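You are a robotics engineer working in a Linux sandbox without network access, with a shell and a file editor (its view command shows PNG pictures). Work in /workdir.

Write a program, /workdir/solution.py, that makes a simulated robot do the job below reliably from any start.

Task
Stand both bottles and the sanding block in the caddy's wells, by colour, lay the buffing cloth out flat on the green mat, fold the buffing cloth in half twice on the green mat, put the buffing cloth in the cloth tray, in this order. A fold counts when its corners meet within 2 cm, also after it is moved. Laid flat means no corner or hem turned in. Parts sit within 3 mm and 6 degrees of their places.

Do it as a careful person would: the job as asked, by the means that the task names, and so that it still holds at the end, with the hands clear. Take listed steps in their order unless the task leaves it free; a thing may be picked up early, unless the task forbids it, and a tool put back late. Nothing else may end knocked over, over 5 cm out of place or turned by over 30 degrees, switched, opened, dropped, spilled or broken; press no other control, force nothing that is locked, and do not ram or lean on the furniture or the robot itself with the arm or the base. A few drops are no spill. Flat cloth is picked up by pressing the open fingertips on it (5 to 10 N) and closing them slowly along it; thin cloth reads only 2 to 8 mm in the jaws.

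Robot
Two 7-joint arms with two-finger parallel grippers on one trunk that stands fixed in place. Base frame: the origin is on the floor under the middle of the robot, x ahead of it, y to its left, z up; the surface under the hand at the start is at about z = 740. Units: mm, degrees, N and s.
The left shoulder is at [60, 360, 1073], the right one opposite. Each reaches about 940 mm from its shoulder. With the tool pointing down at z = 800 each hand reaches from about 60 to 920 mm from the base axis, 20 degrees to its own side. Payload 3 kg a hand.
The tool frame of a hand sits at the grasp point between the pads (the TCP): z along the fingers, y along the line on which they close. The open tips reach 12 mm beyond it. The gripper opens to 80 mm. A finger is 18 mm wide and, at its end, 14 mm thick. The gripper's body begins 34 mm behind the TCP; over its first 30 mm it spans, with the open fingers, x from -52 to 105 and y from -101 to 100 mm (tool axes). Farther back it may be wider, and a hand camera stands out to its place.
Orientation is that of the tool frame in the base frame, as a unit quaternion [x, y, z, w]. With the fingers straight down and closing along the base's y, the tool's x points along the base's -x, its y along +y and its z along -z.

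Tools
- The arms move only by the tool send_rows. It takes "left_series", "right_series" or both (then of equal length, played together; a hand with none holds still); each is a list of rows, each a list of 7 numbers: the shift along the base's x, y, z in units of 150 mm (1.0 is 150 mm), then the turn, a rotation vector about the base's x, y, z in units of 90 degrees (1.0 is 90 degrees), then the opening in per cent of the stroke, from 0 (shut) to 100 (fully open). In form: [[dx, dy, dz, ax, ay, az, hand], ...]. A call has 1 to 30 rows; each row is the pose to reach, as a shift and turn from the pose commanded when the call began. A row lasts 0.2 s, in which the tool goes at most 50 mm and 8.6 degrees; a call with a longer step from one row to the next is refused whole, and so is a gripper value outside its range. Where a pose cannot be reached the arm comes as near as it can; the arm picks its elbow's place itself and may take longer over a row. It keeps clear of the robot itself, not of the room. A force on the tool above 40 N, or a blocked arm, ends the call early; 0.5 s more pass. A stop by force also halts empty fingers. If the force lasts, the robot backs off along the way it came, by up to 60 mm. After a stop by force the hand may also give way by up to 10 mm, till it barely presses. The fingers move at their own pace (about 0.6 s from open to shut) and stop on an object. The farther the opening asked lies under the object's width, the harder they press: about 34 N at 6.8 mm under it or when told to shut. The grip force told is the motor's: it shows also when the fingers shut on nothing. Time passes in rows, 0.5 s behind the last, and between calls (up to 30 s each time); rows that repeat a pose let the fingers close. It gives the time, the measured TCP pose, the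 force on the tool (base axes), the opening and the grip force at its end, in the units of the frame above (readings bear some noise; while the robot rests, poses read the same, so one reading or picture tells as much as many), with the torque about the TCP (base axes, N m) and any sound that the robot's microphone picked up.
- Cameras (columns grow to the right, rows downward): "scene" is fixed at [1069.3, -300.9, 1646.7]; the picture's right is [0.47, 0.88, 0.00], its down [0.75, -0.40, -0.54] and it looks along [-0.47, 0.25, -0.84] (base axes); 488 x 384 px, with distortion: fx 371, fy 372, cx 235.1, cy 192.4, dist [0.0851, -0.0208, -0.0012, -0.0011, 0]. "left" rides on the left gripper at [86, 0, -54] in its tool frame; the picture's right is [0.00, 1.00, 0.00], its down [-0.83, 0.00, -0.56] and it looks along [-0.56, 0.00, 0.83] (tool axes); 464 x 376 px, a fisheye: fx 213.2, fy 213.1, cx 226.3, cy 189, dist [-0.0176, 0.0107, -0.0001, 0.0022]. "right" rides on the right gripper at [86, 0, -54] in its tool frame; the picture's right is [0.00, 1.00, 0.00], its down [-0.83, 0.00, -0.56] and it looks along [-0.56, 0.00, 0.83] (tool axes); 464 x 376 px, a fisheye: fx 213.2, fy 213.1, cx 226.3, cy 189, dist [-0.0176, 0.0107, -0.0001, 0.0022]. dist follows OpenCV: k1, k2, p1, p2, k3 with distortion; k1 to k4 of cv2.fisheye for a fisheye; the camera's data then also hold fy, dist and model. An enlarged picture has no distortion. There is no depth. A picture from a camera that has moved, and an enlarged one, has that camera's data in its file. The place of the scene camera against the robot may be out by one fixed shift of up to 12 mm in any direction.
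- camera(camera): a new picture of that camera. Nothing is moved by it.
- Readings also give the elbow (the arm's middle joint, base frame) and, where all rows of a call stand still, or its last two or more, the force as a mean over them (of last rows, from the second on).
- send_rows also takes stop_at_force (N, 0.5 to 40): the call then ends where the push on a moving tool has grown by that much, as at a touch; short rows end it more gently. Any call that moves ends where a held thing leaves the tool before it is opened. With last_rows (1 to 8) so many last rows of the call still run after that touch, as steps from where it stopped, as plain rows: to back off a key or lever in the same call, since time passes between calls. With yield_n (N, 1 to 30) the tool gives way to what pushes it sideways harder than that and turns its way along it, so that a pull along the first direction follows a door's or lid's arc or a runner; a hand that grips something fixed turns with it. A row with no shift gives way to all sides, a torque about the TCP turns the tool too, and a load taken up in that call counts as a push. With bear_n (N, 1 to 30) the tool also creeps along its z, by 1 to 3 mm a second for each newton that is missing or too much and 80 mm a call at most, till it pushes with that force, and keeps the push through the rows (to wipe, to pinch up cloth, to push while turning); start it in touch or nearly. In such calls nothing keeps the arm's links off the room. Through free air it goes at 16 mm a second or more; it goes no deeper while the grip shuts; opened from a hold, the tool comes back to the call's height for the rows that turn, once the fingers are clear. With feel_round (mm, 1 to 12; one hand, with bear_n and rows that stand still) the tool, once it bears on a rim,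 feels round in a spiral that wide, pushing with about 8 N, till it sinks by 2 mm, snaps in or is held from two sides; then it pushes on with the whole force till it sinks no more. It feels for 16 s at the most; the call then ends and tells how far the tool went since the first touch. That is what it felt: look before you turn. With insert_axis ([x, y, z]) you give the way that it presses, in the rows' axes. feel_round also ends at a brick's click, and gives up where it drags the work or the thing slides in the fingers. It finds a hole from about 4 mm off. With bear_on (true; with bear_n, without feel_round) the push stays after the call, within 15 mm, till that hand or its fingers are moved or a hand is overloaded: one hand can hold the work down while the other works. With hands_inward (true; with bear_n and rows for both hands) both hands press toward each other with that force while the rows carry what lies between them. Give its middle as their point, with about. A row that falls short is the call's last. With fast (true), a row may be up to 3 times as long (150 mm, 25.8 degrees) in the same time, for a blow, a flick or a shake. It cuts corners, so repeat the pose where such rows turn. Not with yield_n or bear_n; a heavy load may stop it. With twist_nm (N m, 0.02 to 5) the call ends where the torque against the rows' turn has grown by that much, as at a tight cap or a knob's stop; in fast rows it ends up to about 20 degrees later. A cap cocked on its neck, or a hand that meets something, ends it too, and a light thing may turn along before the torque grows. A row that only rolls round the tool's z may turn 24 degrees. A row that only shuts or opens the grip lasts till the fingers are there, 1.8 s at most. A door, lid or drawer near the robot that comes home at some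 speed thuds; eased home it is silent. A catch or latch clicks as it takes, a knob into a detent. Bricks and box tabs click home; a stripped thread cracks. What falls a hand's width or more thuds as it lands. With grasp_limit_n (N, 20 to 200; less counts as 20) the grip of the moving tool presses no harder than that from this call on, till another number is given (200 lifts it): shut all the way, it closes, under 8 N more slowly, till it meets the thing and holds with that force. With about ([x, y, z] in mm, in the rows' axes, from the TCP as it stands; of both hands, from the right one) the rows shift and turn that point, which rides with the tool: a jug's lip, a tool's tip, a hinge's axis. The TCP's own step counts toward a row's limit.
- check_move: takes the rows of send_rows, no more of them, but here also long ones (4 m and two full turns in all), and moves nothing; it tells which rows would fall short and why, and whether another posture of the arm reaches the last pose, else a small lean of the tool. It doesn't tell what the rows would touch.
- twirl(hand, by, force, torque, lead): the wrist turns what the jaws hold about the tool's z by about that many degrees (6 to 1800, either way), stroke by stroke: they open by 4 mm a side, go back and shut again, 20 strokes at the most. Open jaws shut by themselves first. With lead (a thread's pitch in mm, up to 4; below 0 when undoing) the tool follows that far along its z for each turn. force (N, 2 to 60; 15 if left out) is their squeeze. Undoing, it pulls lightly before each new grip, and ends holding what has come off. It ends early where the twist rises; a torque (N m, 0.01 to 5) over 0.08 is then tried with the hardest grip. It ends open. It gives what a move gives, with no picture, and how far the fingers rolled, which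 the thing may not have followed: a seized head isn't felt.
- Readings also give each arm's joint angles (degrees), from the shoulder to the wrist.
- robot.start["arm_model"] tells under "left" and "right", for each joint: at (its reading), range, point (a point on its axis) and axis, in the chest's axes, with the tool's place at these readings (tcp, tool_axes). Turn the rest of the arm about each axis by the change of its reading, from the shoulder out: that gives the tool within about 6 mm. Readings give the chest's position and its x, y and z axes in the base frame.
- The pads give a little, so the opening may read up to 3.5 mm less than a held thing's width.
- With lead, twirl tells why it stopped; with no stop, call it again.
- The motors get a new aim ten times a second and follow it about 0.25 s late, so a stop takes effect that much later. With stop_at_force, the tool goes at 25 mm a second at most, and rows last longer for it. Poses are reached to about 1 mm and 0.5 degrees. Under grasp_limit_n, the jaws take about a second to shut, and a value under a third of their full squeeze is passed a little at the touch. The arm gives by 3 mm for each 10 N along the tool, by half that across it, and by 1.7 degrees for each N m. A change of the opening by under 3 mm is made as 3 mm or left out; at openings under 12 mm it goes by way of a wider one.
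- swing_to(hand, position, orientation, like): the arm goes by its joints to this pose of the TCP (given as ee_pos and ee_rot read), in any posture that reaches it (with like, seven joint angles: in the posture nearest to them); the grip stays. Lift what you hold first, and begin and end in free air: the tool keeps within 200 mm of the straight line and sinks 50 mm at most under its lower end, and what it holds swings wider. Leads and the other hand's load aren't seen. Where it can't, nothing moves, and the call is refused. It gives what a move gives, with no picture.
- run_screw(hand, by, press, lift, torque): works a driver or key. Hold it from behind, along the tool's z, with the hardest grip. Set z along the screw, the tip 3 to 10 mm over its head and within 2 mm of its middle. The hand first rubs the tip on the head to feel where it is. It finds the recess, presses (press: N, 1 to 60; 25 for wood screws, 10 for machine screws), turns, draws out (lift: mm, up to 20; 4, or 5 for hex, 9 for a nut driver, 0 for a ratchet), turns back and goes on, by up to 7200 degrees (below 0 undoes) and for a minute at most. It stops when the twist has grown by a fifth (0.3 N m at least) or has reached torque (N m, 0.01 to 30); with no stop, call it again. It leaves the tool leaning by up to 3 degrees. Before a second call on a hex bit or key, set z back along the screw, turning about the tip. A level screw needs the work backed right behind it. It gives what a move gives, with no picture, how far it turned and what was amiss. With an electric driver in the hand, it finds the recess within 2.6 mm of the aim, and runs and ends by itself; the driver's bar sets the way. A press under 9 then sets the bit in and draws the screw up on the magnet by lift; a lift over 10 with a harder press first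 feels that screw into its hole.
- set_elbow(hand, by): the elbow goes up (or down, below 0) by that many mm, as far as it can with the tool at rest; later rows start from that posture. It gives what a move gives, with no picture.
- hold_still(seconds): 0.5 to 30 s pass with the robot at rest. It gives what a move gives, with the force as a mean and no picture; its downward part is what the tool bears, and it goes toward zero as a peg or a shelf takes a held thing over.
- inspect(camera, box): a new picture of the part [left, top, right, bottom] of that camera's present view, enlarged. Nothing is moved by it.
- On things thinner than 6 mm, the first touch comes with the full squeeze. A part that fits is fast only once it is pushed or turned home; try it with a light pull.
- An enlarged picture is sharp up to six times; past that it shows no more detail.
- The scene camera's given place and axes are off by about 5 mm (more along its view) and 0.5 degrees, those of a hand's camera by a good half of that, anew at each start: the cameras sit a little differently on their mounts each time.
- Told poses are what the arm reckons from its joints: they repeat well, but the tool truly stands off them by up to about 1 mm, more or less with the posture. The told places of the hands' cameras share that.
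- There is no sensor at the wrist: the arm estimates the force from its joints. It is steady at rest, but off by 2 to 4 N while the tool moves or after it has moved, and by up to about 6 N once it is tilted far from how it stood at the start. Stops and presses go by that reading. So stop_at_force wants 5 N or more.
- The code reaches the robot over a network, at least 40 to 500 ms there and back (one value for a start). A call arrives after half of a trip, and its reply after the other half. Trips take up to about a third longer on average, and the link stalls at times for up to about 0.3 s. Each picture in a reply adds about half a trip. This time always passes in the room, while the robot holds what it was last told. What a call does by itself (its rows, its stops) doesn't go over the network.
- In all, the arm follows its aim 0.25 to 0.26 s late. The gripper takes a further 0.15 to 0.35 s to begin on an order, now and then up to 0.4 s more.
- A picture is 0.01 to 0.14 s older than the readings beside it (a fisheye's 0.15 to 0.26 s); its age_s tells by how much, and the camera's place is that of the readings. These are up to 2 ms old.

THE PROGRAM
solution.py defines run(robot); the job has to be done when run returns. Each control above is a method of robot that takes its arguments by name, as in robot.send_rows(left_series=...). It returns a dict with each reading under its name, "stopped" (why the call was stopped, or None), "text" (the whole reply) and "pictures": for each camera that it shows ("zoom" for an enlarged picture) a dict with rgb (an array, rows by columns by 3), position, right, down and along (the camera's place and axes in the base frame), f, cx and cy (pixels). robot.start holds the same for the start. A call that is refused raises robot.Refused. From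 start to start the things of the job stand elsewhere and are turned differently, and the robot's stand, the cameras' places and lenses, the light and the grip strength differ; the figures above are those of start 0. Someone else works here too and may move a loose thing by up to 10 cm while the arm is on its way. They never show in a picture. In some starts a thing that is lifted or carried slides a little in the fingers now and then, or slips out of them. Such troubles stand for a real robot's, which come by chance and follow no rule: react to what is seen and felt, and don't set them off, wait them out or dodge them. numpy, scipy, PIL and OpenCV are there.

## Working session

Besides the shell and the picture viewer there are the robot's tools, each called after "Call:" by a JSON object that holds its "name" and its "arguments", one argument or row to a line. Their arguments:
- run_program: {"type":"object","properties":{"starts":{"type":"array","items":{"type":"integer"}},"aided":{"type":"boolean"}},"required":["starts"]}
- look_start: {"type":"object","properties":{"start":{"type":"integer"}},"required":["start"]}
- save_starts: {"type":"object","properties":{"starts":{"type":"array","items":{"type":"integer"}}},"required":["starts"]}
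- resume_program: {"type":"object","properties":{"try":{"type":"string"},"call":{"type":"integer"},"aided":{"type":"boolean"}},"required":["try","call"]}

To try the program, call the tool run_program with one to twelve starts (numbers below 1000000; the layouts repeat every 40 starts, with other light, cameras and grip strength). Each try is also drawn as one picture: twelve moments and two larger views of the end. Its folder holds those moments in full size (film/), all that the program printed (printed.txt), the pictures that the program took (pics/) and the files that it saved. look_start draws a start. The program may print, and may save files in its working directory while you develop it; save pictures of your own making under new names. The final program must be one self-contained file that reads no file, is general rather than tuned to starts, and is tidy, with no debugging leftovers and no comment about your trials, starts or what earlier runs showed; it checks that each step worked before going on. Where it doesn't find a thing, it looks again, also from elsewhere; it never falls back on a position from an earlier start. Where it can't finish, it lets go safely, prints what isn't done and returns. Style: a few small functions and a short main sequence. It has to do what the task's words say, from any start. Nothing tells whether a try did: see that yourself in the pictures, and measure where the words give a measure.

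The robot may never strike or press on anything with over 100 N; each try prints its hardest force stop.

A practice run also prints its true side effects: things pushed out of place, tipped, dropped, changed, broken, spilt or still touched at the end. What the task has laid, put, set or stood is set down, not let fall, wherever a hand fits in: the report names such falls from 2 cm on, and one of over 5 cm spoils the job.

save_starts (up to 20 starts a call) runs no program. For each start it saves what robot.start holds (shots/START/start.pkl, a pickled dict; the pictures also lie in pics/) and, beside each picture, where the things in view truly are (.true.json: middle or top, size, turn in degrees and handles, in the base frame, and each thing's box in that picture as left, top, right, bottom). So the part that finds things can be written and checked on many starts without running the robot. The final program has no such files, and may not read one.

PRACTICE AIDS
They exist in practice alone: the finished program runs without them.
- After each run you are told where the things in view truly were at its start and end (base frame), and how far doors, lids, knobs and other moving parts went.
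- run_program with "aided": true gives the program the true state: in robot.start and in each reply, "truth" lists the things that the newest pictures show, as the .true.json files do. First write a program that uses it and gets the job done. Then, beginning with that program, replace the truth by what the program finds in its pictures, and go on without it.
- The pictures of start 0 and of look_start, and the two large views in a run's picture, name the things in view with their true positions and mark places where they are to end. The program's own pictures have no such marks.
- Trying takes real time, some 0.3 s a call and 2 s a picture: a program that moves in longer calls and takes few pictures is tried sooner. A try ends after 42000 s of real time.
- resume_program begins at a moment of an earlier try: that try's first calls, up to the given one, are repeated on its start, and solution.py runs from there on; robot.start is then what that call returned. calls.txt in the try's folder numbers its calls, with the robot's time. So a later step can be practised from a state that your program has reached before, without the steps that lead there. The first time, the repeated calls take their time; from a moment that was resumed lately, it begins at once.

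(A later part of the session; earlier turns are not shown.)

```bash
cd /workdir && cat src/c2_parts.py dev/dbg.py dev/e9.py
```

```text
# ---------------------------------------------------------------- filling the caddy

PLAY = 22.0             # by which the open fingers are wider than a part


def holding(hand, shape, place, yaw, tilt, depth):
    """The pose that holds a part at a place; the fingers tilt about the line on which they close."""
    width = shape.size[1 if shape.round or abs(wrap(yaw - place[3], 180)) < 45 else 0]
    return pose(place, place[2] + shape.top - depth, yaw_for(hand, place, yaw), tilt * way(yaw), width + PLAY)


def easiest(hand, poses, obstacles):
    return min(((awkwardness(hand, q, obstacles), q) for q in poses), key=lambda e: e[0])


def best_grasp(hand, part, seat, obstacles):
    """The cost and the two poses of the best way to take a part and to seat it."""
    shape, options = part.shape, []
    grips = [(range(0, 360, 15), d) for d in (27, 20)] if shape.round else [((0, 180), 9), ((90, 270), 9)]
    for tilt in (0, -12, 12, -24, 24, -36, 36, -45, -54):
        if options and min(o[0] for o in options) < abs(tilt) / 3:
            break
        for rank, (turns, depth) in enumerate(grips):
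            (first, take), (second, give) = (
                easiest(hand, [holding(hand, shape, p, p[3] + turn, tilt, depth) for turn in turns], obstacles)
                for p in (part.place, seat))
            options.append((first + second + abs(tilt) / 3 + 8 * rank, take, give))
    return min(options, key=lambda o: o[0])


def surroundings(part, parts, caddy, clutter, seated=()):
    """Points over all that stands round a part, with some of the others thought of as seated."""
    others = [p for p in parts if p is not part]
    return np.vstack([clutter] + [put(p.sleeve[1::2], caddy) for p in others]
                     + [put(p.shape.skin, p.seat(caddy) if p in seated else p.place) for p in others])


def next_part(hand, parts, loose, caddy, clutter):
    """Picks the order that leaves the hand most room. Returns its first part with the poses for it."""
    orders = [[(p, frozenset(order[:i])) for i, p in enumerate(order)] for order in itertools.permutations(loose)]
    plans = {(p, done): best_grasp(hand, p, p.seat(caddy), surroundings(p, parts, caddy, clutter, done))
             for p, done in set(itertools.chain(*orders))}
    order = min(orders, key=lambda steps: sum(plans[s][0] for s in steps))
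    log('order', [(s[0].name, round(plans[s][0])) for s in order])
    return (order[0][0], *plans[order[0]][1:])


def grips(rig, hand, q):
    """Whether the fingers press on a thing as wide as the one that a pose was made for."""
    return abs(rig.opening(hand) + 1 - (q[6] - PLAY)) < 5 and rig.read[hand + '_gripper_force'] > 8


def take_part(rig, hand, part, q):
    """Hovers over a part, makes sure that it is still there, and grips it."""
    rig.move({hand: [changed(q, z=BENCH + 290), changed(q, z=BENCH + 180)]})
    if not rig.move({hand: [changed(q, z=BENCH + part.shape.top + 28)]}, hold=2, exact=True, stop_at_force=12):
        cam = picture(rig, hand)
        score, place = fit_part(cam, colour_mask(cam['rgb'], part.colour), part.shape, part.place)
        turn = 0 if part.shape.round else place[3] - part.place[3]
        log('hover', part.name, (place - part.place).round(1), round(score, 2), q.round())
        dbg_pic(rig, 'hover')
        q = changed(q, xy=put(q[:3] - part.place[:3], [*place[:3], turn])[:2], yaw=q[3] + turn,
                    lean=q[4:6] @ way(q[3]) * way(q[3] + turn))
        if (score > 0.5 and norm(place[:2] - part.place[:2]) < 14
                and not rig.move({hand: [q]}, step=20, exact=True, stop_at_force=10)):
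            rig.grip([hand], [q[6] - PLAY + 4, 0, 0])
            log('grip', rig.opening(hand), rig.read[hand + '_gripper_force'], rig.pos(hand))
            if grips(rig, hand, q):
                return True
            rig.grip([hand], [q[6]])
    rig.rise(hand, BENCH + 180)
    return False


def carry_way(start, goal, vias, obstacles):
    """Poses that carry an upright part by way of some points, no higher than what is in the way calls for."""
    corners = np.array([start[:2], *vias, goal[:2]])
    run = np.r_[0, np.cumsum(np.linalg.norm(np.diff(corners, axis=0), axis=1))]
    tilt, foot = goal[4:6] @ way(goal[3]), min(start[2], goal[2])
    path, lifts = [], []
    for t in np.linspace(0, 1, 3 + int(max(abs(goal[3] - start[3]) / 7, run[-1] / 22))):
        yaw = start[3] + t * (goal[3] - start[3])
        q = pose([np.interp(t * run[-1], run, c) for c in corners.T], foot, yaw, tilt * way(yaw), 0)
        lift = max([BENCH, *obstacles[np.linalg.norm(obstacles[:, :2] - q[:2], axis=1) < 42, 2]]) - BENCH + 14
        while lift < 130 and clearance(changed(q, z=foot + lift, gap=goal[6] - PLAY), obstacles) < 9:
            lift += 12
        path.append(q)
        lifts.append(min(lift, 150))
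    lifts[0], lifts[-1] = max(lifts[0], start[2] - foot), max(lifts[-1], WELL_RIM - BENCH + 12)
    return [changed(q, z=foot + lift) for q, lift in zip(path, ndimage.maximum_filter1d(lifts, 3))]


def lower_part(rig, hand, goal):
    """Lowers the held part till it stands, feeling for the hole if it meets a rim. Tells whether it went down."""
    def height():
        return rig.pos(hand)[2] - goal[2]

    if rig.move({hand: [changed(goal, z=goal[2] + 30, gap=0)]}, step=20, exact=True) or not grips(rig, hand, goal):
        return False
    rig.move({hand: [changed(goal, z=goal[2] - 2, gap=0)]}, step=5, exact=True, stop_at_force=8)
    log('seat', (rig.pos(hand) - goal[:3]).round(1), rig.read[hand + '_ft_force'])
    for _ in range(2):
        if 3 < height() < 19 and grips(rig, hand, goal):
            rig.move({hand: [changed(rig.measured(hand, 0), z=goal[2] - 1)]}, step=3, exact=True, stop_at_force=10)
            log('pushed', (rig.pos(hand) - goal[:3]).round(1))
    if 13 < height() < 30 and grips(rig, hand, goal):
        rig.grip([hand], [0] * 3, bear_n=10, feel_round=6, insert_axis=[0, 0, -1])
        log('felt', (rig.pos(hand) - goal[:3]).round(1))
    return height() <= 13


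def release_part(rig, hand):
    rig.grip([hand], [min(rig.opening(hand) + 16, 80)])
    rig.rise(hand, max(rig.pos(hand)[2], BENCH + 170))


def seat_part(rig, hand, part, take, give, beside, obstacles):
    """Takes a part into its well from the side; one that will not go in is stood back on the bench."""
    if not take_part(rig, hand, part, take):
        return
    start, gate = rig.aim[hand], give[:2] + 75 * beside
    detour = 90 * left_of(unit(gate - start[:2]))
    path = min((carry_way(start, give, vias, obstacles) for vias in
                ([], [gate], *([(start[:2] + gate) / 2 + k * detour, gate] for k in (-1, 1)))),
               key=lambda poses: sum(q[2] - start[2] + 10 for q in poses))
    stopped = rig.move({hand: path}, step=28, exact=True)
    log('carried', [int(q[2] - start[2]) for q in path], rig.opening(hand))
    if (stopped or not lower_part(rig, hand, give)) and grips(rig, hand, give):
        reached = np.argmin([norm(q[:2] - rig.pos(hand)[:2]) for q in path])
        rig.move({hand: path[reached::-1]}, step=28, exact=True)
        rig.move({hand: [start]}, step=5, exact=True, stop_at_force=8)
    part.dropped |= not grips(rig, hand, give)
    release_part(rig, hand)


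def stand_up(rig, hand, part, obstacles):
    """Takes a fallen part near its top, turns it upright and sets it down."""
    shape, place = part.shape, part.place
    reach = shape.size[0] / 2 - 9
    xy, low, high = place[:2] + reach * way(place[3]), max(shape.top / 2, shape.top - 9 - 20 * (len(shape.pieces) > 1)), shape.size[0] - 9
    spots = [xy] + [xy + 60 * way(a) for a in range(0, 360, 60)]
    options = []
    for flip, tilt in itertools.product((1, -1), (10, 20, 28, 36, 45)):
        yaw, gap = place[3] + 90 - 90 * flip, shape.size[1] + PLAY
        after = flip * min(90 - tilt, 62 if high < 50 else 80)
        take = pose(xy, BENCH + low, yaw_for(hand, xy, yaw), -flip * tilt * way(yaw), gap)
        cost, give = easiest(hand, [pose(s, BENCH + high + 1, yaw_for(hand, s, a), after * way(a), gap)
                                    for s in spots if np.linalg.norm(obstacles[:, :2] - s, axis=1).min() > 55 or s is xy
                                    for a in heading(flip * outward(hand, s)) + np.arange(-60, 61, 20)], obstacles)
        options.append((cost + awkwardness(hand, take, obstacles) + 0.3 * abs(after) + 90 - tilt - abs(after), take, give))
    cost, take, give = min(options, key=lambda o: o[0])
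    log('stand up', round(cost), take.round(), give.round())
    if cost < 300 and take_part(rig, hand, part, take):
        take = rig.aim[hand]
        tilts = np.linspace(take[4:6] @ way(take[3]), give[4:6] @ way(give[3]), 20)
        path = [changed(q, z=BENCH + 210, lean=t * way(q[3]), gap=0) for q, t in zip(np.linspace(take, give, 20), tilts)]
        if not rig.move({hand: path + [changed(give, z=give[2] + 70, gap=0)]}, exact=True):
            rig.move({hand: [changed(give, z=give[2] - 3, gap=0)]}, step=5, exact=True, stop_at_force=6)
        log('stood', rig.pos(hand) - give[:3])
        release_part(rig, hand)


def fill_caddy(rig, mat, tray):
    """Stands the three parts in their wells. Returns points all over the filled caddy."""
    side = -np.sign(mat.local(tray.centre)[1])
    hand, around = 'left' if side > 0 else 'right', mat.at(0, side * 310)
    parts = make_parts()
    loose, misses, calibrated = parts, 0, False
    for _ in range(24):
        cam = look_over_parts(rig, hand, around, misses)
        dbg_pic(rig, 'wide')
        caddy = spot_caddy(cam, parts, around)
        misses += 1
        if misses > 7:
            break
        if caddy is None:
            continue
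        around = (mat.at(0, side * 330) + caddy[:2]) / 2
        if not calibrated:
            calibrated = calibrate(rig, hand, parts, caddy)
            cam = remounted(cam, rig.mount[hand])
        caddy, loose = check_caddy(rig, hand, parts, loose, caddy)
        sleeves = np.vstack([put(p.sleeve[1::2], caddy) for p in parts])
        if not loose:
            return np.vstack([put(p.shape.skin, p.place) for p in parts] + [sleeves])
        missing = [p for p in loose if not spot_part(cam, p, caddy, mat)]
        for part in missing:
            part.dropped |= misses > 1
        if missing:
            continue
        misses, clutter = 0, spot_clutter(cam, caddy, mat)
        if parts[0] in loose and parts[0].dropped:
            find_block_top(rig, hand, parts[0])
        rig.tuck_elbow(hand, ELBOW_IN)
        fallen = [p for p in loose if p.shape.fallen]
        if fallen:
            stand_up(rig, hand, fallen[0], np.vstack([surroundings(fallen[0], parts, caddy, clutter), sleeves]))
        else:
            part, take, give = next_part(hand, parts, loose, caddy, clutter)
            seat_part(rig, hand, part, take, give, side * mat.axes[1],
                      np.vstack([surroundings(part, parts, caddy, clutter), sleeves]))
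    raise Failed('not in the caddy: ' + ', '.join(p.name for p in loose))


import pickle, time
_n = [0]
_T0 = time.time()
def log(*a):
    with open('log.txt', 'a') as f: print(*a, file=f)
def truth(r, name, key=None):
    for t in r.get('truth', []):
        if t['name'] == name and (key is None or key in t): return t
def dbg(rig, name, view=None):
    _n[0] += 1; n = f'd{_n[0]:02d}_{name}'
    if view is None:
        c = np.mean([rig.pos(h) for h in HANDS if rig.aim[h][6] < 1] or [np.array([650, 0, 800])], 0)
        r = rig.robot.inspect(camera='scene', box=_box(rig, put(box_body(340, 340, 742, c[2] + 30), [c[0], c[1], 0, 0])))
        cv2.imwrite(n + '.png', r['pictures']['zoom']['rgb'][:, :, ::-1]); t = truth(r, 'buffing cloth')
    else:
        t = rig.__dict__.get('truth_cloth')
        pickle.dump((view.plan.cam, t, view.plan.origin + view.plan.x.shape[0] * view.plan.grain / 2, rig.__dict__.get('mat_dbg')), open(n + '.pkl', 'wb'))
    log(n, 't', rig.read['t'], 'call', rig.robot.calls, [rig.opening(h) for h in HANDS], t and np.array(t['own_corners']).astype(int).tolist(), t and t['lies_open'])
def _box(rig, pts):
    uv = project(rig.robot.start['pictures']['scene'], pts)
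    return [int(v) for v in (*np.clip(uv.min(0), 0, [450, 350]), *np.clip(uv.max(0), 30, [488, 384]))]
class Spy:
    """counts calls, logs stops, keeps the truth"""
    def __init__(s, robot):
        s._r = robot; s.start = robot.start; s.Refused = robot.Refused; s.calls = 0; s.rig = None; s.T = {}; s.keep(robot.start)
        if 'scene' not in s.start.get('pictures', {}) or 'left' not in s.start['pictures'] or 'right' not in s.start['pictures']:
            s.start = dict(s.start); s.start['pictures'] = {}
            for c in ('scene', 'left', 'right'):
                r = robot.camera(camera=c); s.start['pictures'][c] = r['pictures'][c]; s.calls += 1
                s.start['truth'] = s.start.get('truth', []) + r.get('truth', [])
            if 'left_ee_pos' not in s.start:
                r = robot.hold_still(seconds=0.5); s.calls += 1
                s.start.update({k: v for k, v in r.items() if k not in ('pictures', 'truth')})
    def keep(s, r):
        for t in r.get('truth', []): s.T[t['name'] + ('_top' if 'top' in t else '')] = t
    def __getattr__(s, name):
        f = getattr(s._r, name)
        def g(**kw):
            r = f(**kw); s.calls += 1
            if r.get('stopped'): log('  STOP call', s.calls, r['stopped'][:110])
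            if name == 'send_rows':
                extra = [l for l in r['text'].split('\n') if not l.startswith(('t:', 'left_', 'right_', 'chest', 'left joints', 'right joints', 'stop'))]
                if extra: log('  call', s.calls, ' | '.join(extra)[:260])
            if s.rig is not None and truth(r, 'buffing cloth'): s.rig.truth_cloth = truth(r, 'buffing cloth')
            s.last = r; s.keep(r)
            return r
        return g
def dbg_pic(rig, name):
    _n[0] += 1; n = f'p{_n[0]:02d}_{name}'
    (k, cam), = rig.robot.last['pictures'].items()
    pickle.dump((cam, dict(rig.robot.T), {k: v for k, v in rig.read.items() if k not in ('pictures', 'truth')}, dict(rig.mount)), open(n + '.pkl', 'wb'))
    log(n, 't', rig.read['t'], 'call', rig.robot.calls, [rig.read[h + '_joint angles'] for h in HANDS if rig.pos(h)[2] < 1100])


def run(robot):
    robot=Spy(robot); rig=Rig(robot); robot.rig=rig
    mat,tray=survey(rig)
    fill_caddy(rig,mat,tray)
    park(rig)
```

```bash
cd /workdir && cat src/d_clothsee.py src/e_spread.py dev/e5.py dev/vt.py dev/vp.py dev/mont.py; cat src/a_core.py src/b_see.py src/c1_partsee.py src/c2_parts.py dev/dbg.py dev/e9.py > solution.py; python3 -c "import solution"
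```

```text
# ---------------------------------------------------------------- seeing the cloth

def cloth_mask(plan, mat):
    """The largest orange patch of a map; on the mat, all that is not green belongs to it."""
    hue, sat, val = hsv(cv2.GaussianBlur(plan.rgb, (0, 0), 0.7))
    orange = np.where((hue > 8) & (hue < 40) & (val > 0.08) & plan.seen, sat - 0.015 * (hue - 30), 0)
    labels, count = ndimage.label(ndimage.binary_opening(orange > 0.62, iterations=2))
    if not count:
        return labels > 0
    core = labels == 1 + np.argmax(np.bincount(labels.ravel())[1:])
    inset = mat.inset(plan.points[:, :2]).reshape(hue.shape)
    green = ndimage.binary_opening((hue > 90) & (hue < 190) & (sat > 0.25) & (inset > -12))
    on_mat = np.zeros(hue.shape, np.uint8)
    if green.any():
        cv2.fillConvexPoly(on_mat, cv2.convexHull(cv2.findNonZero(green.astype(np.uint8))), 1)
    on_mat = ndimage.binary_erosion(on_mat, iterations=2) | (inset > 10)
    pale = on_mat & ((hue < 70) | (hue > 340)) & (val > 0.12) & (sat > 0.12) & plan.seen
    return ndimage.binary_fill_holes(ndimage.binary_dilation(core, iterations=40, mask=pale | (orange > 0.56)))


def outline_of(plan, mask):
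    """The mask's border, anticlockwise, a point every millimetre."""
    found = cv2.findContours(mask.astype(np.uint8), cv2.RETR_EXTERNAL, cv2.CHAIN_APPROX_NONE)[0]
    points = ndimage.gaussian_filter1d(plan.place(max(found, key=len)), 1.5, axis=0, mode='wrap')
    if cv2.contourArea(points.astype(np.float32), True) < 0:
        points = points[::-1]
    points = np.vstack([points, points[:1]])
    run = np.r_[0, np.cumsum(np.linalg.norm(np.diff(points, axis=0), axis=1))]
    return np.stack([np.interp(np.arange(0, run[-1]), run, c) for c in points.T], 1)


def fit_line(points):
    middle = points.mean(0)
    direction = np.linalg.svd(points - middle, full_matrices=False)[2][0]
    return middle, direction * np.sign(direction @ (points[-1] - points[0]))


def straight_run(points, slack=3.5):
    """How many of the points, from the first on, lie along one line."""
    count = 25
    while count + 5 < len(points):
        middle, direction = fit_line(points[6:count + 5])
        if np.abs((points[6:count + 5] - middle) @ left_of(direction)).max() > slack + count / 100:
            break
        count += 5
    return count


class Corner:
    """A convex point of the outline, with the two edges that leave it."""

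    def __init__(self, view, index):
        ring = np.roll(view.outline, -index, axis=0)
        self.tip, self.index = ring[0], index
        self.sides = (ring, np.roll(ring[::-1], 1, axis=0))
        self.lengths = [straight_run(side[:340]) for side in self.sides]
        self.ways = [fit_line(side[6:min(n, 70)])[1] for side, n in zip(self.sides, self.lengths)]
        self.angle = (heading(self.ways[1]) - heading(self.ways[0])) % 360
        self.inward = unit(self.ways[0] + self.ways[1])
        self.light = [np.roll(view.light, -index)[::sign][8:max(n - 15, 25)].mean()
                      for sign, n in zip((1, -1), self.lengths)]


class ClothView:
    """The cloth as seen from above."""

    def __init__(self, plan, mat):
        self.plan, self.mask = plan, cloth_mask(plan, mat)
        self.area = self.mask.sum() * plan.grain ** 2
        if self.area < 3000:
            raise Failed('the cloth is not in view')
        self.centre = np.array([plan.x[self.mask].mean(), plan.y[self.mask].mean()])
        self.outline = outline_of(plan, self.mask)
        ahead, behind = (np.roll(self.outline, n, axis=0) - self.outline for n in (-14, 14))
        chord = ahead - behind
        self.normal = chord[:, ::-1] * [1, -1] / np.linalg.norm(chord, axis=1, keepdims=True)
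        value = cv2.GaussianBlur(plan.rgb.max(2).astype(np.float32), (0, 0), 1.5)
        near, far = (plan.sample(value, self.outline + d * self.normal) for d in (6, 22))
        self.light = np.clip(near / np.maximum(far, 1), 0, 1.02)
        angle = np.degrees(np.arctan2(behind[:, 1], behind[:, 0]) - np.arctan2(ahead[:, 1], ahead[:, 0])) % 360
        sharp = (angle == ndimage.minimum_filter1d(angle, 25, mode='wrap')) & (angle < 145)
        self.corners = [Corner(self, i) for i in np.flatnonzero(sharp)]


def look_down(rig, xy, half, hand=None):
    """An enlarged picture of the bench round a point, taken from straight above."""
    hand = hand or nearer_hand(xy)
    out = outward(hand, xy)
    q = view_pose(hand, [*xy, MAT], max(1.8 * half, 300), heading(out) - 180 * SIDE[hand], 18 * out)
    ways = {hand: [changed(rig.aim[hand], z=max(rig.aim[hand][2], 950)), q]}
    if norm(rig.aim[OTHER[hand]][:3] - parked(OTHER[hand])[:3]) > 1:
        park(rig, [OTHER[hand]])
    rig.move(ways, hold=1)
    return enlarged(rig, hand, box_points(xy, half, MAT, MAT))


def see_cloth(rig, mat, xy=None, half=235):
    xy = mat.centre if xy is None else xy
    return ClothView(Plan(look_down(rig, xy, half), xy, half + 40, MAT + 1), mat)


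# ---------------------------------------------------------------- spreading the cloth

CLOTH = 300.0           # side of the square cloth
PINCH_GAP = 50.0
BITE = 19.0             # from a hem to the middle of a pinch
END = 16.0              # from a corner to the middle of a pinch, along the hem


def holds(rig, hand):
    return rig.opening(hand) > 0.8


def pinch(rig, spots):
    """Presses the open fingertips on the cloth and closes them along it. spots: {hand: pose}."""
    rig.move({h: [changed(q, z=max(rig.aim[h][2], 950)), changed(q, z=MAT + 90)] for h, q in spots.items()})
    rig.move({h: [changed(q, z=MAT + TIP + 5)] for h, q in spots.items()}, step=25)
    for h in spots:
        rig.grip([h], [PINCH_GAP] * 3, bear_n=7)
    if rig.grip(spots, np.linspace(PINCH_GAP, 0, 9)[1:]):
        rig.grip(spots, [0, 0])
    for h in spots:
        rig.aim[h] = rig.measured(h, 0)
    log('pinch', [(h, rig.opening(h), rig.pos(h).round()) for h in spots])
    return all(holds(rig, h) for h in spots)


def let_go(rig, hands, gap=24):
    rig.grip(hands, [gap / 2, gap, gap])
    ways = {}
    for h in hands:
        q = rig.aim[h].copy()
        q[:3] -= 40 * finger_way(q)
        ways[h] = [q, changed(q, z=q[2] + 60)]
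    rig.move(ways, step=25)


def trail_by_tip(rig, mat, tip, inward):
    """Lifts the cloth by one point and draws it over the mat, so that its far corner trails behind."""
    xy = tip + BITE * inward
    side = 1 if mat.local((500, 0))[1] < 0 else -1
    hand = 'left' if side > 0 else 'right'
    yaw = yaw_for(hand, xy, heading(inward) + 90, 180)
    if not pinch(rig, {hand: pose(xy, MAT, yaw, gap=PINCH_GAP)}):
        return let_go(rig, [hand])
    start, end = mat.at(-165, -side * 175), mat.at(125, side * 130)
    lead = unit(end - start)
    top = MAT + 440
    yaw = yaw_for(hand, start, yaw + heading(lead) - heading(-inward))
    lifted = changed(rig.aim[hand], xy=xy + 60 * inward, z=MAT + 260)
    rig.move({hand: [lifted, pose(start, top, yaw, gap=0)]}, hold=5)
    dbg(rig, 'hang')
    rig.move({hand: [pose(start, top - 45, yaw, gap=0), pose(start + 70 * lead, top - 85, yaw, gap=0),
                     pose(end, MAT + 35, yaw, gap=0)]}, step=30)
    let_go(rig, [hand])


def pair_poses(middle, z, angle, width, lean=(0, 0), gap=0.0):
    """Both hands on one line, cameras outward; hands that are close lean apart."""
    apart = np.clip((230 - width) / 5, 0, 27)
    return {h: pose(middle + SIDE[h] * width / 2 * way(angle), z, angle - 90 - 90 * SIDE[h],
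                    np.asarray(lean) - SIDE[h] * apart * way(angle), gap) for h in HANDS}


def carry_pair(rig, stations, **how):
    """Takes both hands through stations of (middle, z, angle, width, lean)."""
    poses = [pair_poses(*s) for s in stations]
    return rig.move({h: [p[h] for p in poses] for h in HANDS}, **how)


def lift_hem(rig, a, b, inward, width):
    """Pinches a hem at two points and lifts the cloth clear. Returns the side that lay down."""
    angle = 90 + wrap(heading(a - b) - 90, 180)
    middle = (a + b) / 2 + BITE * inward
    if not pinch(rig, pair_poses(middle, MAT, angle, norm(a - b), gap=PINCH_GAP)):
        return None
    carry_pair(rig, [(middle + 30 * inward, MAT + 150, angle, norm(a - b)),
                     (middle + 60 * inward, MAT + CLOTH + 40, angle, width)], step=35)
    return middle + 60 * inward, angle


def swing_pair(rig, held, goal, angle, width):
    z = MAT + CLOTH + 40
    carry_pair(rig, [(held[0] + (goal - held[0]) * t, z, held[1] + (angle - held[1]) * t, width)
                     for t in np.linspace(0, 1, 2 + int(abs(angle - held[1]) / 8))[1:]], hold=5)


def trail_by_hem(rig, mat, corner, k, width):
    """Lays the cloth by a corner and a point of its hem; the corner's other hem comes to lie straight."""
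    along = corner.ways[k]
    inward = left_of(along) * (1 if k == 0 else -1)
    a = corner.tip + END * along
    held = lift_hem(rig, a, a + width * along, inward, width)
    if held is None:
        return let_go(rig, HANDS)
    corner_side = -np.sign(along @ way(held[1]))
    side = 1 if mat.local((500, 0))[1] < 0 else -1
    angle = mat.angle + 90 + 40 * side
    lead = left_of(way(angle)) * np.sign(-inward @ left_of(way(held[1])))
    centre = mat.at(-20, 0) + corner_side * 20 * way(angle)
    start, end = centre - 180 * lead, centre + 150 * lead
    swing_pair(rig, held, start, angle, width)
    dbg(rig, 'hang2')
    carry_pair(rig, [(start, MAT + CLOTH - 10, angle, width), (start + 60 * lead, MAT + CLOTH - 45, angle, width),
                     (end, MAT + 30, angle, width)], step=30)
    let_go(rig, HANDS)


def lay_flat(rig, mat, first, second):
    """Lays the cloth out on the mat by two neighbouring corners."""
    along = unit(second.tip - first.tip)
    inward = left_of(along) * np.sign(left_of(along) @ (first.inward + second.inward))
    width = CLOTH - 2 * END - 4
    held = lift_hem(rig, first.tip + END * along, second.tip - END * along, inward, width)
    if held is None:
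        return let_go(rig, HANDS)
    angle, lead = mat.angle + 90, -mat.axes[0]
    start, end = mat.at(165, 0), mat.at(-150, 0)
    swing_pair(rig, held, start, angle, width)
    dbg(rig, 'hang3')
    carry_pair(rig, [(start, MAT + CLOTH - 10, angle, width), (start + 50 * lead, MAT + CLOTH - 45, angle, width),
                     (end, MAT + 24, angle, width, -20 * lead)], step=30)
    let_go(rig, HANDS)


def true_corners(view):
    return [c for c in view.corners if 72 < c.angle < 108 and min(c.light) > 0.9 and min(c.lengths) >= 35]


def whole_hems(view):
    corners = true_corners(view)
    return [(a, b) for a in corners for b in corners
            if 0.9 * CLOTH < norm(b.tip - a.tip) < 1.04 * CLOTH
            and a.ways[0] @ unit(b.tip - a.tip) > 0.9 and b.ways[1] @ unit(a.tip - b.tip) > 0.9]


def is_flat(view):
    return view.area > 0.96 * CLOTH ** 2 and len(whole_hems(view)) == 4


def spread_cloth(rig, mat):
    for _ in range(8):
        view = see_cloth(rig, mat)
        dbg(rig, 'top', view)
        if is_flat(view):
            return view
        hems = whole_hems(view)
        short = [(c, k) for c in true_corners(view) for k in (0, 1) if c.lengths[k] >= 105 and c.light[k] > 0.93]
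        if hems:
            log('lay_flat')
            lay_flat(rig, mat, *max(hems, key=lambda e: abs(unit(e[0].tip - e[1].tip)[1]) - e[0].tip[0] / 500))
        elif short:
            c, k = max(short, key=lambda e: e[0].lengths[e[1]] + 100 * abs(e[0].ways[e[1]][1]) - e[0].tip[0] / 5)
            log('by hem', c.lengths[k])
            trail_by_hem(rig, mat, c, k, min(c.lengths[k] - END - 16, 200))
        else:
            c = max(view.corners, key=lambda c: norm(c.tip - view.centre) - abs(c.angle - 85)
                    + 300 * np.mean(c.light) - c.tip[0] / 4)
            log('by tip', c.tip.round())
            trail_by_tip(rig, mat, c.tip, c.inward)
    raise Failed('the cloth does not lie flat')


def run(robot):
    robot=Spy(robot); rig=Rig(robot); robot.rig=rig
    m=truth(robot.start,'green mat'); mat=Rect(m['top'],m['yaw'],m['size']); rig.mat_dbg=(mat.centre,mat.angle,mat.size)
    rig.move({h:[changed(rig.aim[h],z=CLEAR),parked(h)] for h in HANDS})
    try: spread_cloth(rig,mat); print('FLAT',_n[0])
    except Failed as e: print(e)
    print('real',round(time.time()-_T0))
import sys,pickle,glob;sys.path.insert(0,'dev')
from mont import mont
exec(open('src/a_core.py').read()); exec(open('src/b_clothsee.py').read())
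def draw(v,t=None):
    im=v.plan.rgb[:,:,::-1].copy(); P=lambda p:tuple(((np.array(p[:2])-v.plan.origin)/v.plan.grain).round().astype(int).tolist())
    for p,l in zip(v.outline[::2],v.light[::2]): cv2.circle(im,P(p),0,(255,255,255) if l>0.93 else (255,0,0) if l>0.85 else (0,0,0),2)
    if t:
        for k in t['own_corners']: cv2.circle(im,P(k),5,(255,0,255),2)
    for c in v.corners:
        if 60<c.angle<120:
            for w,n in zip(c.ways,c.lengths): cv2.line(im,P(c.tip),P(c.tip+w*n),(0,0,255),1)
            s=f"{c.angle:.0f} {c.lengths[0]},{c.lengths[1]} {c.light[0]*100:.0f},{c.light[1]*100:.0f}"
            o=P(c.tip-c.inward*14); o=(min(max(o[0]-60,0),im.shape[1]-150),o[1]+4)
            cv2.putText(im,s,o,0,0.45,(0,0,0),3);cv2.putText(im,s,o,0,0.45,(0,255,255),1)
    return im
if __name__=='__main__':
    import os
    ims=[];L=[]; sc=float(os.environ.get('SC',0.6)); cols=int(os.environ.get('COLS',6))
    fs=[]
    for f in sys.argv[1:]:
        fs+=sorted(glob.glob(f+'/d[0-9]*'+os.environ.get('PAT','*'))) if os.path.isdir(f) else [f]
    for f in fs:
        if f.endswith('png'):
            im=cv2.imread(f); ims.append(cv2.resize(im,None,fx=480/max(im.shape),fy=480/max(im.shape))); L.append(f[14:-4]); continue
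        cam,t,c,m=pickle.load(open(f,'rb'))[:4]
        v=ClothView(Plan(cam,c,240,743),Rect(*m)); ims.append(draw(v,t)); L.append(f[14:-4]+f' {v.area/900:.0f}%')
    mont(ims,'dev/m1.png',cols,sc,L)
import sys,pickle,os;sys.path.insert(0,'dev')
from mont import mont
mont([pickle.load(open(f,'rb'))[0]['rgb'][:,:,::-1] for f in sys.argv[1:]],'dev/m1.png',int(os.environ.get('COLS',4)),float(os.environ.get('SC',0.8)),[f[14:-4] for f in sys.argv[1:]])
import sys,cv2,numpy as np
def mont(files,out,cols,scale=1.0,labels=None):
    ims=[]
    for i,f in enumerate(files):
        im=cv2.imread(f) if isinstance(f,str) else f
        if scale!=1: im=cv2.resize(im,None,fx=scale,fy=scale,interpolation=cv2.INTER_CUBIC if scale>1 else cv2.INTER_AREA)
        else: im=im.copy()
        l=labels[i] if labels else (f[-28:] if isinstance(f,str) else str(i))
        cv2.putText(im,l,(3,14),0,0.45,(0,0,0),3);cv2.putText(im,l,(3,14),0,0.45,(255,255,255),1)
        ims.append(im)
    h=max(i.shape[0] for i in ims);w=max(i.shape[1] for i in ims)
    rows=(len(ims)+cols-1)//cols
    M=np.zeros((rows*h,cols*w,3),np.uint8)
    for i,im in enumerate(ims):
        M[(i//cols)*h:(i//cols)*h+im.shape[0],(i%cols)*w:(i%cols)*w+im.shape[1]]=im
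    cv2.imwrite(out,M)
if __name__=='__main__':
    mont(sys.argv[4:],sys.argv[1],int(sys.argv[2]),float(sys.argv[3]))
```

Call:
{"name": "run_program", "arguments": {
  "starts": [10,11,54,15],
  "aided": true
}}

```text
start 10: the program crashed; ended at 384 s after 283 calls; force stops 0; side effects: none; picture: runs/014_start10/film.png
truly, at the start (base frame, mm): polish bottle middle [723.0, -358.0, 790.0], turned -23.0 degrees; sealant bottle middle [512.0, -224.0, 786.0], turned -68.0 degrees; sanding block middle [518.0, -330.0, 763.0], turned 68.0 degrees; buffing cloth middle [532.0, 72.0, 763.0], its own corners [[583.0, 62.0, 743.0], [606.0, 138.0, 762.0], [506.0, 39.0, 754.0], [528.0, -27.0, 746.0]], 21% lying open; green mat top [627.0, 96.0, 742.0], turned 87.0 degrees; cloth tray top [695.0, 418.0, 744.0], turned 85.0 degrees; polishing caddy middle [680.0, -178.0, 754.0], turned 177.0 degrees; red plug middle [568.0, -417.0, 746.0], turned 87.0 degrees; right lamp cluster middle [466.0, -481.0, 804.0], turned 87.0 degrees; red plug middle [565.0, -467.0, 746.0], turned 87.0 degrees; red test lead middle [685.0, -449.0, 742.0]; blue plug middle [562.0, -517.0, 746.0], turned 87.0 degrees; cloth tray middle [695.0, 418.0, 752.0], turned 85.0 degrees; blue test lead middle [679.0, -549.0, 742.0]; blue plug middle [559.0, -566.0, 746.0], turned 87.0 degrees; green plug middle [556.0, -616.0, 746.0], turned 87.0 degrees
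truly, at the end (base frame, mm): polish bottle middle [723.0, -358.0, 790.0], turned -23.0 degrees; sealant bottle middle [686.0, -179.0, 794.0], turned -70.0 degrees; sanding block middle [623.0, -174.0, 771.0], turned 176.0 degrees; buffing cloth middle [532.0, 72.0, 763.0], its own corners [[583.0, 62.0, 743.0], [606.0, 138.0, 762.0], [506.0, 39.0, 754.0], [528.0, -27.0, 746.0]], 21% lying open; green mat top [627.0, 96.0, 742.0], turned 87.0 degrees; cloth tray top [695.0, 418.0, 744.0], turned 85.0 degrees; polishing caddy middle [681.0, -178.0, 754.0], turned 177.0 degrees; red plug middle [568.0, -417.0, 746.0], turned 87.0 degrees; red test lead middle [685.0, -449.0, 742.0]; red plug middle [565.0, -467.0, 746.0], turned 87.0 degrees; right lamp cluster middle [466.0, -481.0, 804.0], turned 87.0 degrees; blue plug middle [562.0, -517.0, 746.0], turned 87.0 degrees; blue test lead middle [679.0, -549.0, 742.0]; blue plug middle [559.0, -566.0, 746.0], turned 87.0 degrees; green plug middle [556.0, -616.0, 746.0], turned 87.0 degrees
Traceback (most recent call last):
  File "solution.py", line 905, in run
    fill_caddy(rig,mat,tray)
    ~~~~~~~~~~^^^^^^^^^^^^^^
  File "solution.py", line 845, in fill_caddy
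    raise Failed('not in the caddy: ' + ', '.join(p.name for p in loose))
<run_path>.Failed: not in the caddy: polish bottle

start 11: the program ran to its end; ended at 149 s after 71 calls; force stops 0; side effects: none; picture: runs/014_start11/film.png
truly, at the start (base frame, mm): polish bottle middle [938.0, -283.0, 790.0], turned -44.0 degrees; sealant bottle middle [469.0, -95.0, 786.0], turned 95.0 degrees; sanding block middle [856.0, -231.0, 763.0], turned -79.0 degrees; buffing cloth middle [661.0, 138.0, 764.0], its own corners [[701.0, 85.0, 743.0], [754.0, 136.0, 759.0], [579.0, 119.0, 743.0], [617.0, 55.0, 746.0]], 23% lying open; green mat top [698.0, 151.0, 742.0], turned 88.0 degrees; cloth tray top [759.0, 524.0, 744.0], turned 113.0 degrees; wiring chart middle [382.0, -629.0, 930.0], turned 88.0 degrees; breakout box middle [537.0, -635.0, 786.0], turned 88.0 degrees; left lamp cluster middle [539.0, -840.0, 804.0], turned 88.0 degrees; green plug middle [646.0, -563.0, 746.0], turned 88.0 degrees; right lamp cluster middle [552.0, -430.0, 804.0], turned 88.0 degrees; blue plug middle [648.0, -513.0, 746.0], turned 88.0 degrees; blue plug middle [649.0, -463.0, 746.0], turned 88.0 degrees; cloth tray middle [759.0, 524.0, 752.0], turned 113.0 degrees; red plug middle [651.0, -413.0, 746.0], turned 88.0 degrees
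truly, at the end (base frame, mm): polish bottle middle [820.0, -123.0, 798.0], turned 13.0 degrees; sealant bottle middle [763.0, -122.0, 794.0], turned 172.0 degrees; sanding block middle [701.0, -120.0, 771.0], turned -2.0 degrees; buffing cloth middle [661.0, 138.0, 764.0], its own corners [[701.0, 85.0, 743.0], [754.0, 136.0, 759.0], [579.0, 119.0, 743.0], [617.0, 55.0, 746.0]], 23% lying open; green mat top [698.0, 151.0, 742.0], turned 88.0 degrees; cloth tray top [759.0, 524.0, 744.0], turned 113.0 degrees; right lamp cluster middle [552.0, -430.0, 804.0], turned 88.0 degrees; wiring chart middle [382.0, -629.0, 930.0], turned 88.0 degrees

start 54: the program crashed; ended at 331 s after 144 calls; force stops 0; side effects: none; picture: runs/014_start54/film.png
truly, at the start (base frame, mm): polish bottle middle [871.0, -199.0, 790.0], turned -47.0 degrees; sealant bottle middle [648.0, -206.0, 786.0], turned 137.0 degrees; sanding block middle [717.0, -303.0, 763.0], turned -109.0 degrees; buffing cloth middle [632.0, 199.0, 761.0], its own corners [[674.0, 166.0, 743.0], [711.0, 243.0, 762.0], [582.0, 173.0, 743.0], [610.0, 106.0, 743.0]], 22% lying open; green mat top [709.0, 166.0, 742.0], turned 81.0 degrees; cloth tray top [820.0, 501.0, 744.0], turned 94.0 degrees; wiring chart middle [305.0, -572.0, 930.0], turned 81.0 degrees; breakout box middle [458.0, -595.0, 786.0], turned 81.0 degrees; left lamp cluster middle [437.0, -799.0, 804.0], turned 81.0 degrees; right lamp cluster middle [498.0, -394.0, 804.0], turned 81.0 degrees; green plug middle [575.0, -537.0, 746.0], turned 81.0 degrees; blue plug middle [583.0, -487.0, 746.0], turned 81.0 degrees; blue plug middle [590.0, -438.0, 746.0], turned 81.0 degrees; red plug middle [598.0,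 -388.0, 746.0], turned 81.0 degrees
truly, at the end (base frame, mm): polish bottle middle [799.0, -121.0, 798.0], turned -11.0 degrees; sealant bottle middle [719.0, -264.0, 757.0], turned 71.0 degrees; sanding block middle [715.0, -311.0, 763.0], turned -109.0 degrees; buffing cloth middle [632.0, 199.0, 761.0], its own corners [[674.0, 166.0, 743.0], [711.0, 243.0, 762.0], [582.0, 173.0, 743.0], [610.0, 106.0, 743.0]], 22% lying open; green mat top [709.0, 166.0, 742.0], turned 81.0 degrees; cloth tray top [820.0, 501.0, 744.0], turned 94.0 degrees; polishing caddy middle [738.0, -111.0, 754.0], turned 171.0 degrees; red plug middle [605.0, -339.0, 746.0], turned 81.0 degrees; red test lead middle [719.0, -382.0, 742.0]; red plug middle [598.0, -388.0, 746.0], turned 81.0 degrees; right lamp cluster middle [498.0, -394.0, 804.0], turned 81.0 degrees; blue plug middle [590.0, -438.0, 746.0], turned 81.0 degrees; blue test lead middle [704.0, -481.0, 742.0]; blue plug middle [583.0, -487.0, 746.0], turned 81.0 degrees
Traceback (most recent call last):
  File "solution.py", line 905, in run
    fill_caddy(rig,mat,tray)
    ~~~~~~~~~~^^^^^^^^^^^^^^
  File "solution.py", line 845, in fill_caddy
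    raise Failed('not in the caddy: ' + ', '.join(p.name for p in loose))
<run_path>.Failed: not in the caddy: sanding block, sealant bottle

start 15: the program ran to its end; ended at 134 s after 58 calls; force stops 0; side effects: none; picture: runs/014_start15/film.png
truly, at the start (base frame, mm): polish bottle middle [963.0, -307.0, 790.0], turned 12.0 degrees; sealant bottle middle [617.0, -353.0, 786.0], turned -155.0 degrees; sanding block middle [695.0, -257.0, 763.0], turned -53.0 degrees; buffing cloth middle [751.0, 13.0, 763.0], its own corners [[817.0, -12.0, 743.0], [830.0, 68.0, 770.0], [699.0, -29.0, 749.0], [746.0, -82.0, 745.0]], 22% lying open; green mat top [724.0, 32.0, 742.0], turned 98.0 degrees; cloth tray top [680.0, 388.0, 744.0], turned 114.0 degrees; cloth tray middle [680.0, 388.0, 752.0], turned 114.0 degrees; right lamp cluster middle [679.0, -565.0, 804.0], turned 98.0 degrees; red plug middle [767.0, -482.0, 746.0], turned 98.0 degrees; polishing caddy middle [830.0, -226.0, 754.0], turned -172.0 degrees; red plug middle [773.0, -532.0, 746.0], turned 98.0 degrees
truly, at the end (base frame, mm): polish bottle middle [892.0, -217.0, 798.0], turned -22.0 degrees; sealant bottle middle [833.0, -226.0, 794.0], turned 167.0 degrees; sanding block middle [772.0, -235.0, 771.0], turned 8.0 degrees; buffing cloth middle [751.0, 13.0, 763.0], its own corners [[817.0, -12.0, 743.0], [830.0, 68.0, 770.0], [699.0, -29.0, 749.0], [746.0, -82.0, 745.0]], 22% lying open; green mat top [724.0, 32.0, 742.0], turned 98.0 degrees; cloth tray top [680.0, 388.0, 744.0], turned 114.0 degrees
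```

```bash
cd /workdir && grep -n -v "seated?" runs/014_start10/log.txt | cut -c1-200 | sed -n 38,62p; echo ......; grep -v "seated?\|^p[0-9]\|^close\|^caddy" runs/014_start54/log.txt | cut -c1-220 | head -90
```

```text
44:  call 47 right hand out of reach, approached as far as the arm can: row 1 (row 1: joint 5, 6 at its end (1 is at the shoulder); short by 8.0 mm and 5.0 degrees)
45:p08_close t 96.5 call 48 [[76.6, 25.0, -67.0, 100.7, -162.4, -32.8, 38.8]]
49:close [ 680.2 -177.2  740.    -3.9] [681.0, -178.0, 754.0]
50:   sanding block [ 518.6 -329.2  740.    68.2] 0.5 False
51:   polish bottle [ 721.8 -356.   740.   -54.2] 0.7 False
52:  call 49 right hand out of reach, approached as far as the arm can: row 1 (row 1: joint 5, 6 at its end (1 is at the shoulder); short by 4.0 mm and 6.0 degrees)
53:elbow right [76.5, 25.0, -67.1, 100.7, -162.2, -33.1, 39.1] -> [76.5, 25.0, -67.0, 100.7, -162.2, -33.1, 39.1] 0.9 None
54:p09_wide t 99.1 call 51 [[76.5, 25.0, -67.0, 100.7, -162.2, -33.1, 39.1]]
55:caddy [ 681.4 -176.9  740.   356.2] 0.57 0.72
56:  call 52 right hand out of reach, approached as far as the arm can: row 1 (row 1: joint 5, 6 at its end (1 is at the shoulder); short by 9.0 mm and 5.0 degrees)
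57:p10_close t 100.6 call 53 [[76.6, 24.8, -67.2, 101.0, -161.5, -33.0, 39.8]]
61:close [ 680.1 -177.6  740.   356.3] [681.0, -178.0, 754.0]
62:   polish bottle [ 722.8 -357.6  740.   -41.7] 0.75 False
63:elbow right [76.6, 24.8, -67.2, 101.0, -161.5, -33.0, 39.8] -> [76.5, 24.8, -67.2, 101.0, -161.5, -33.0, 39.8] 1.5 None
64:order [('polish bottle', 5)]
65:  call 55 right hand out of reach, approached as far as the arm can: row 1 (row 1: joint 5, 6 at its end (1 is at the shoulder); short by 12.0 mm and 6.0 degrees)
66:  call 56 right hand out of reach, approached as far as the arm can: row 1 (row 1: joint 5, 6 at its end (1 is at the shoulder); short by 14.0 mm and 5.0 degrees)
67:hover polish bottle [-0.2  0.4  0.   1.7] 0.84 [ 723. -358.  813.   48.   -8.   -9.   66.]
68:p11_hover t 104.6 call 57 [[74.1, 23.6, -64.2, 100.9, -164.0, -32.8, 43.5]]
69:  call 58 right hand out of reach, approached as far as the arm can: row 1 (row 1: joint 5, 6 at its end (1 is at the shoulder); short by 12.0 mm and 3.0 degrees)
70:grip 0.0 24.1 [ 616.7 -193.  1064.3]
71:  call 62 right hand out of reach, approached as far as the arm can: row 5 (row 5: joint 5, 6 at its end (1 is at the shoulder); short by 7.0 mm and 8.0 degrees)
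72:elbow right [70.2, 22.9, -60.6, 101.6, -163.6, -32.8, 50.7] -> [70.3, 23.0, -60.7, 101.7, -163.6, -32.7, 50.8] 1.0 None
73:p12_wide t 114.2 call 64 [[70.3, 23.0, -60.7, 101.7, -163.6, -32.7, 50.8]]
74:caddy [ 681.  -176.2  740.    -4.8] 0.56 0.63
......
elbow right [-15.1, 5.6, 37.2, 95.5, -3.3, 80.1, 2.5] -> [53.8, 5.3, -35.3, 95.8, 3.1, 79.7, -2.0] 3.3 None
calibrated [ 738.6 -112.   740.   351.6] 0.96 [ 1.6  -2.51 -5.96 -0.33  0.27  0.  ]
   sanding block [ 717.4 -303.5  740.    70. ] 0.97 False
   sealant bottle [ 647.5 -206.7  740.   -43.1] 0.75 False
   polish bottle [ 870.7 -199.6  740.    16. ] 0.86 False
order [('polish bottle', 9), ('sealant bottle', 10), ('sanding block', 15)]
hover polish bottle [  0.2  -0.3   0.  -36.2] 0.89 [ 871. -200.  813.   31.   21.   12.   66.]
grip 41.2 42.7 [ 870.9 -200.1  813.4]
carried [14, 14, 42, 42, 42, 42, 42, 42] 41.2
seat [-0.5 -0.3  0.2] [-5.4, -0.5, 6.2]
   sanding block [ 717.7 -303.5  740.    71.3] 0.95 False
   sealant bottle [ 655.8 -209.1  740.    35.8] 0.66 False
order [('sealant bottle', 9), ('sanding block', 15)]
hover sealant bottle [ -7.9   2.1   0.  -38.4] 0.96 [ 656. -209.  805.   66.   10.   22.   56.]
grip 31.3 43.3 [ 648.  -206.8  804.8]
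carried [14, 14, 14, 14, 42, 42, 42, 42, 42, 98, 98] 30.4
  STOP call 36 stopped in row 3 (right hand): the force on the tool changed by as much as was asked; the commanded pose now l
seat [ 0.6  0.  32.2] [-0.8, -0.6, 0.7]
  STOP call 37 stopped in row 10 (right hand): the held thing left the tool; the commanded pose is now the measured one
   sanding block [ 714.8 -310.9  740.    70.1] 0.96 False
   sealant bottle [ 713.2 -263.   740.   -18.9] 0.76 True
elbow right [35.8, 25.5, -17.7, 101.8, 10.9, 44.3, -76.8] -> [48.0, 28.2, -31.7, 101.3, 20.4, 45.8, -82.5] 2.7 None
stand up 359 [ 736. -271.  757.  161.  -19.    6.   56.] [ 706. -219.  799.  172.   69.   -9.   56.]
   sanding block [ 714.9 -311.   740.    70. ] 0.97 False
   sealant bottle [ 686.  -271.2  740.   247.8] 0.73 True
stand up 353 [ 677. -294.  757.   68.    4.    9.   56.] [ 647. -242.  799.  131.   53.  -60.   56.]
   sanding block [ 714.7 -311.4  740.    70. ] 0.97 False
   sealant bottle [ 706.9 -261.4  740.   -19. ] 0.9 True
stand up 296 [ 730. -269.  757.  161.  -26.    9.   56.] [ 700. -217.  799.  173.   61.   -8.   56.]
hover sealant bottle [ 0.2  0.9  0.  -0.1] 0.89 [ 730. -269.  757.  161.  -26.    9.   56.]
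  STOP call 57 stopped in row 1 (right hand): the force on the tool changed by as much as was asked; the commanded pose now l
   sanding block [ 714.9 -310.7  740.    69.9] 0.96 False
   sealant bottle [ 685.1 -270.7  740.   248.7] 0.71 True
elbow right [39.2, 25.7, -21.3, 102.1, 12.9, 44.5, -77.9] -> [47.1, 27.5, -30.5, 101.8, 19.1, 45.4, -81.6] 2.7 None
stand up 350 [ 676. -293.  757.   69.    4.    9.   56.] [ 646. -242.  799.  131.   53.  -60.   56.]
   sanding block [ 714.9 -311.1  740.    69.4] 0.95 False
   sealant bottle [ 686.5 -271.3  740.   249.4] 0.73 True
stand up 345 [ 678. -294.  757.   69.    4.    9.   56.] [ 648. -242.  799.  131.   53.  -60.   56.]
   sanding block [ 715.  -310.9  740.    69.4] 0.96 False
   sealant bottle [ 712.  -262.5  740.   341.5] 0.82 True
stand up 346 [ 735. -270.  757.  162.  -19.    6.   56.] [ 705. -218.  799.  172.   69.   -9.   56.]
   sanding block [ 714.6 -310.9  740.    73.6] 0.86 False
   sealant bottle [ 712.3 -263.5  740.   340.9] 0.81 True
stand up 358 [ 735. -272.  757.  161.  -19.    7.   56.] [ 705. -220.  799.  172.   69.   -9.   56.]
   sanding block [ 715.3 -311.3  740.    70. ] 0.96 False
   sealant bottle [ 686.  -271.2  740.   248.4] 0.71 True
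stand up 350 [ 677. -294.  757.   68.    4.    9.   56.] [ 647. -242.  799.  131.   53.  -60.   56.]
   sanding block [ 715.1 -311.1  740.    69.8] 0.96 False
   sealant bottle [ 687.  -271.6  740.   249.9] 0.72 True
stand up 343 [ 679. -295.  757.   70.    3.    9.   56.] [ 649. -243.  799.  131.   53.  -60.   56.]
   sanding block [ 715.2 -311.   740.    69.9] 0.96 False
   sealant bottle [ 696.6 -239.   740.    72.1] 0.74 True
stand up 204 [ 704. -216.  757. -108.   -3.  -10.   56.] [ 644. -216.  799.  174.   80.   -9.   56.]
hover sealant bottle [0.9 9.2 0.  3.6] 0.16 [ 704. -216.  757. -108.   -3.  -10.   56.]
   sanding block [ 715.2 -311.   740.    69.8] 0.95 False
   sealant bottle [ 685.8 -271.1  740.   248.2] 0.74 True
stand up 352 [ 677. -294.  757.   68.    4.    9.   56.] [ 647. -242.  799.  131.   53.  -60.   56.]
   sanding block [ 715.4 -311.1  740.    69.4] 0.96 False
   sealant bottle [ 695.7 -238.7  740.    72.9] 0.72 True
stand up 203 [ 703. -215.  757. -107.   -3.  -10.   56.] [ 643. -215.  799.  174.   80.   -8.   56.]
hover sealant bottle [1.4 9.2 0.  5. ] 0.15 [ 703. -215.  757. -107.   -3.  -10.   56.]
elbow right [69.0, 18.3, -59.0, 86.8, 15.8, 83.3, -10.0] -> [52.3, 13.2, -37.6, 87.1, 7.9, 82.1, -5.1] 2.3 None
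   sanding block [ 715.1 -311.2  740.    69.5] 0.96 False
   sealant bottle [ 695.6 -238.9  740.    72.1] 0.72 True
stand up 204 [ 703. -216.  757. -108.   -3.  -10.   56.] [ 643. -216.  799.  174.   80.   -8.   56.]
hover sealant bottle [ 3.3  9.   0.  -0.2] 0.15 [ 703. -216.  757. -108.   -3.  -10.   56.]
   sanding block [ 715.  -311.   740.    69.6] 0.95 False
   sealant bottle [ 713.1 -263.1  740.   341.3] 0.75 True
stand up 356 [ 736. -271.  757.  161.  -19.    6.   56.] [ 706. -219.  799.  172.   69.   -9.   56.]
   sanding block [ 714.9 -310.9  740.    69.9] 0.94 False
   sealant bottle [ 686.1 -271.2  740.   248.3] 0.72 True
stand up 351 [ 677. -294.  757.   68.    4.    9.   56.] [ 647. -242.  799.  131.   53.  -60.   56.]
   sanding block [ 715.2 -310.9  740.    70. ] 0.94 False
   sealant bottle [ 686.1 -271.2  740.   246.9] 0.73 True
stand up 358 [ 676. -294.  757.   67.    4.    9.   56.] [ 646. -242.  799.  131.   53.  -60.   56.]
   sanding block [ 715.1 -311.3  740.    69.7] 0.95 False
   sealant bottle [ 695.7 -238.9  740.    72.9] 0.72 True
stand up 204 [ 703. -215.  757. -107.   -3.  -10.   56.] [ 643. -215.  799.  174.   80.   -8.   56.]
hover sealant bottle [1.5 8.8 0.  4. ] 0.15 [ 703. -215.  757. -107.   -3.  -10.   56.]
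   sanding block [ 715.2 -311.5  740.    70.2] 0.96 False
   sealant bottle [ 685.3 -271.6  740.   246.9] 0.73 True
stand up 359 [ 676. -294.  757.   67.    4.    9.   56.] [ 646. -242.  799.  131.   53.  -60.   56.]
```

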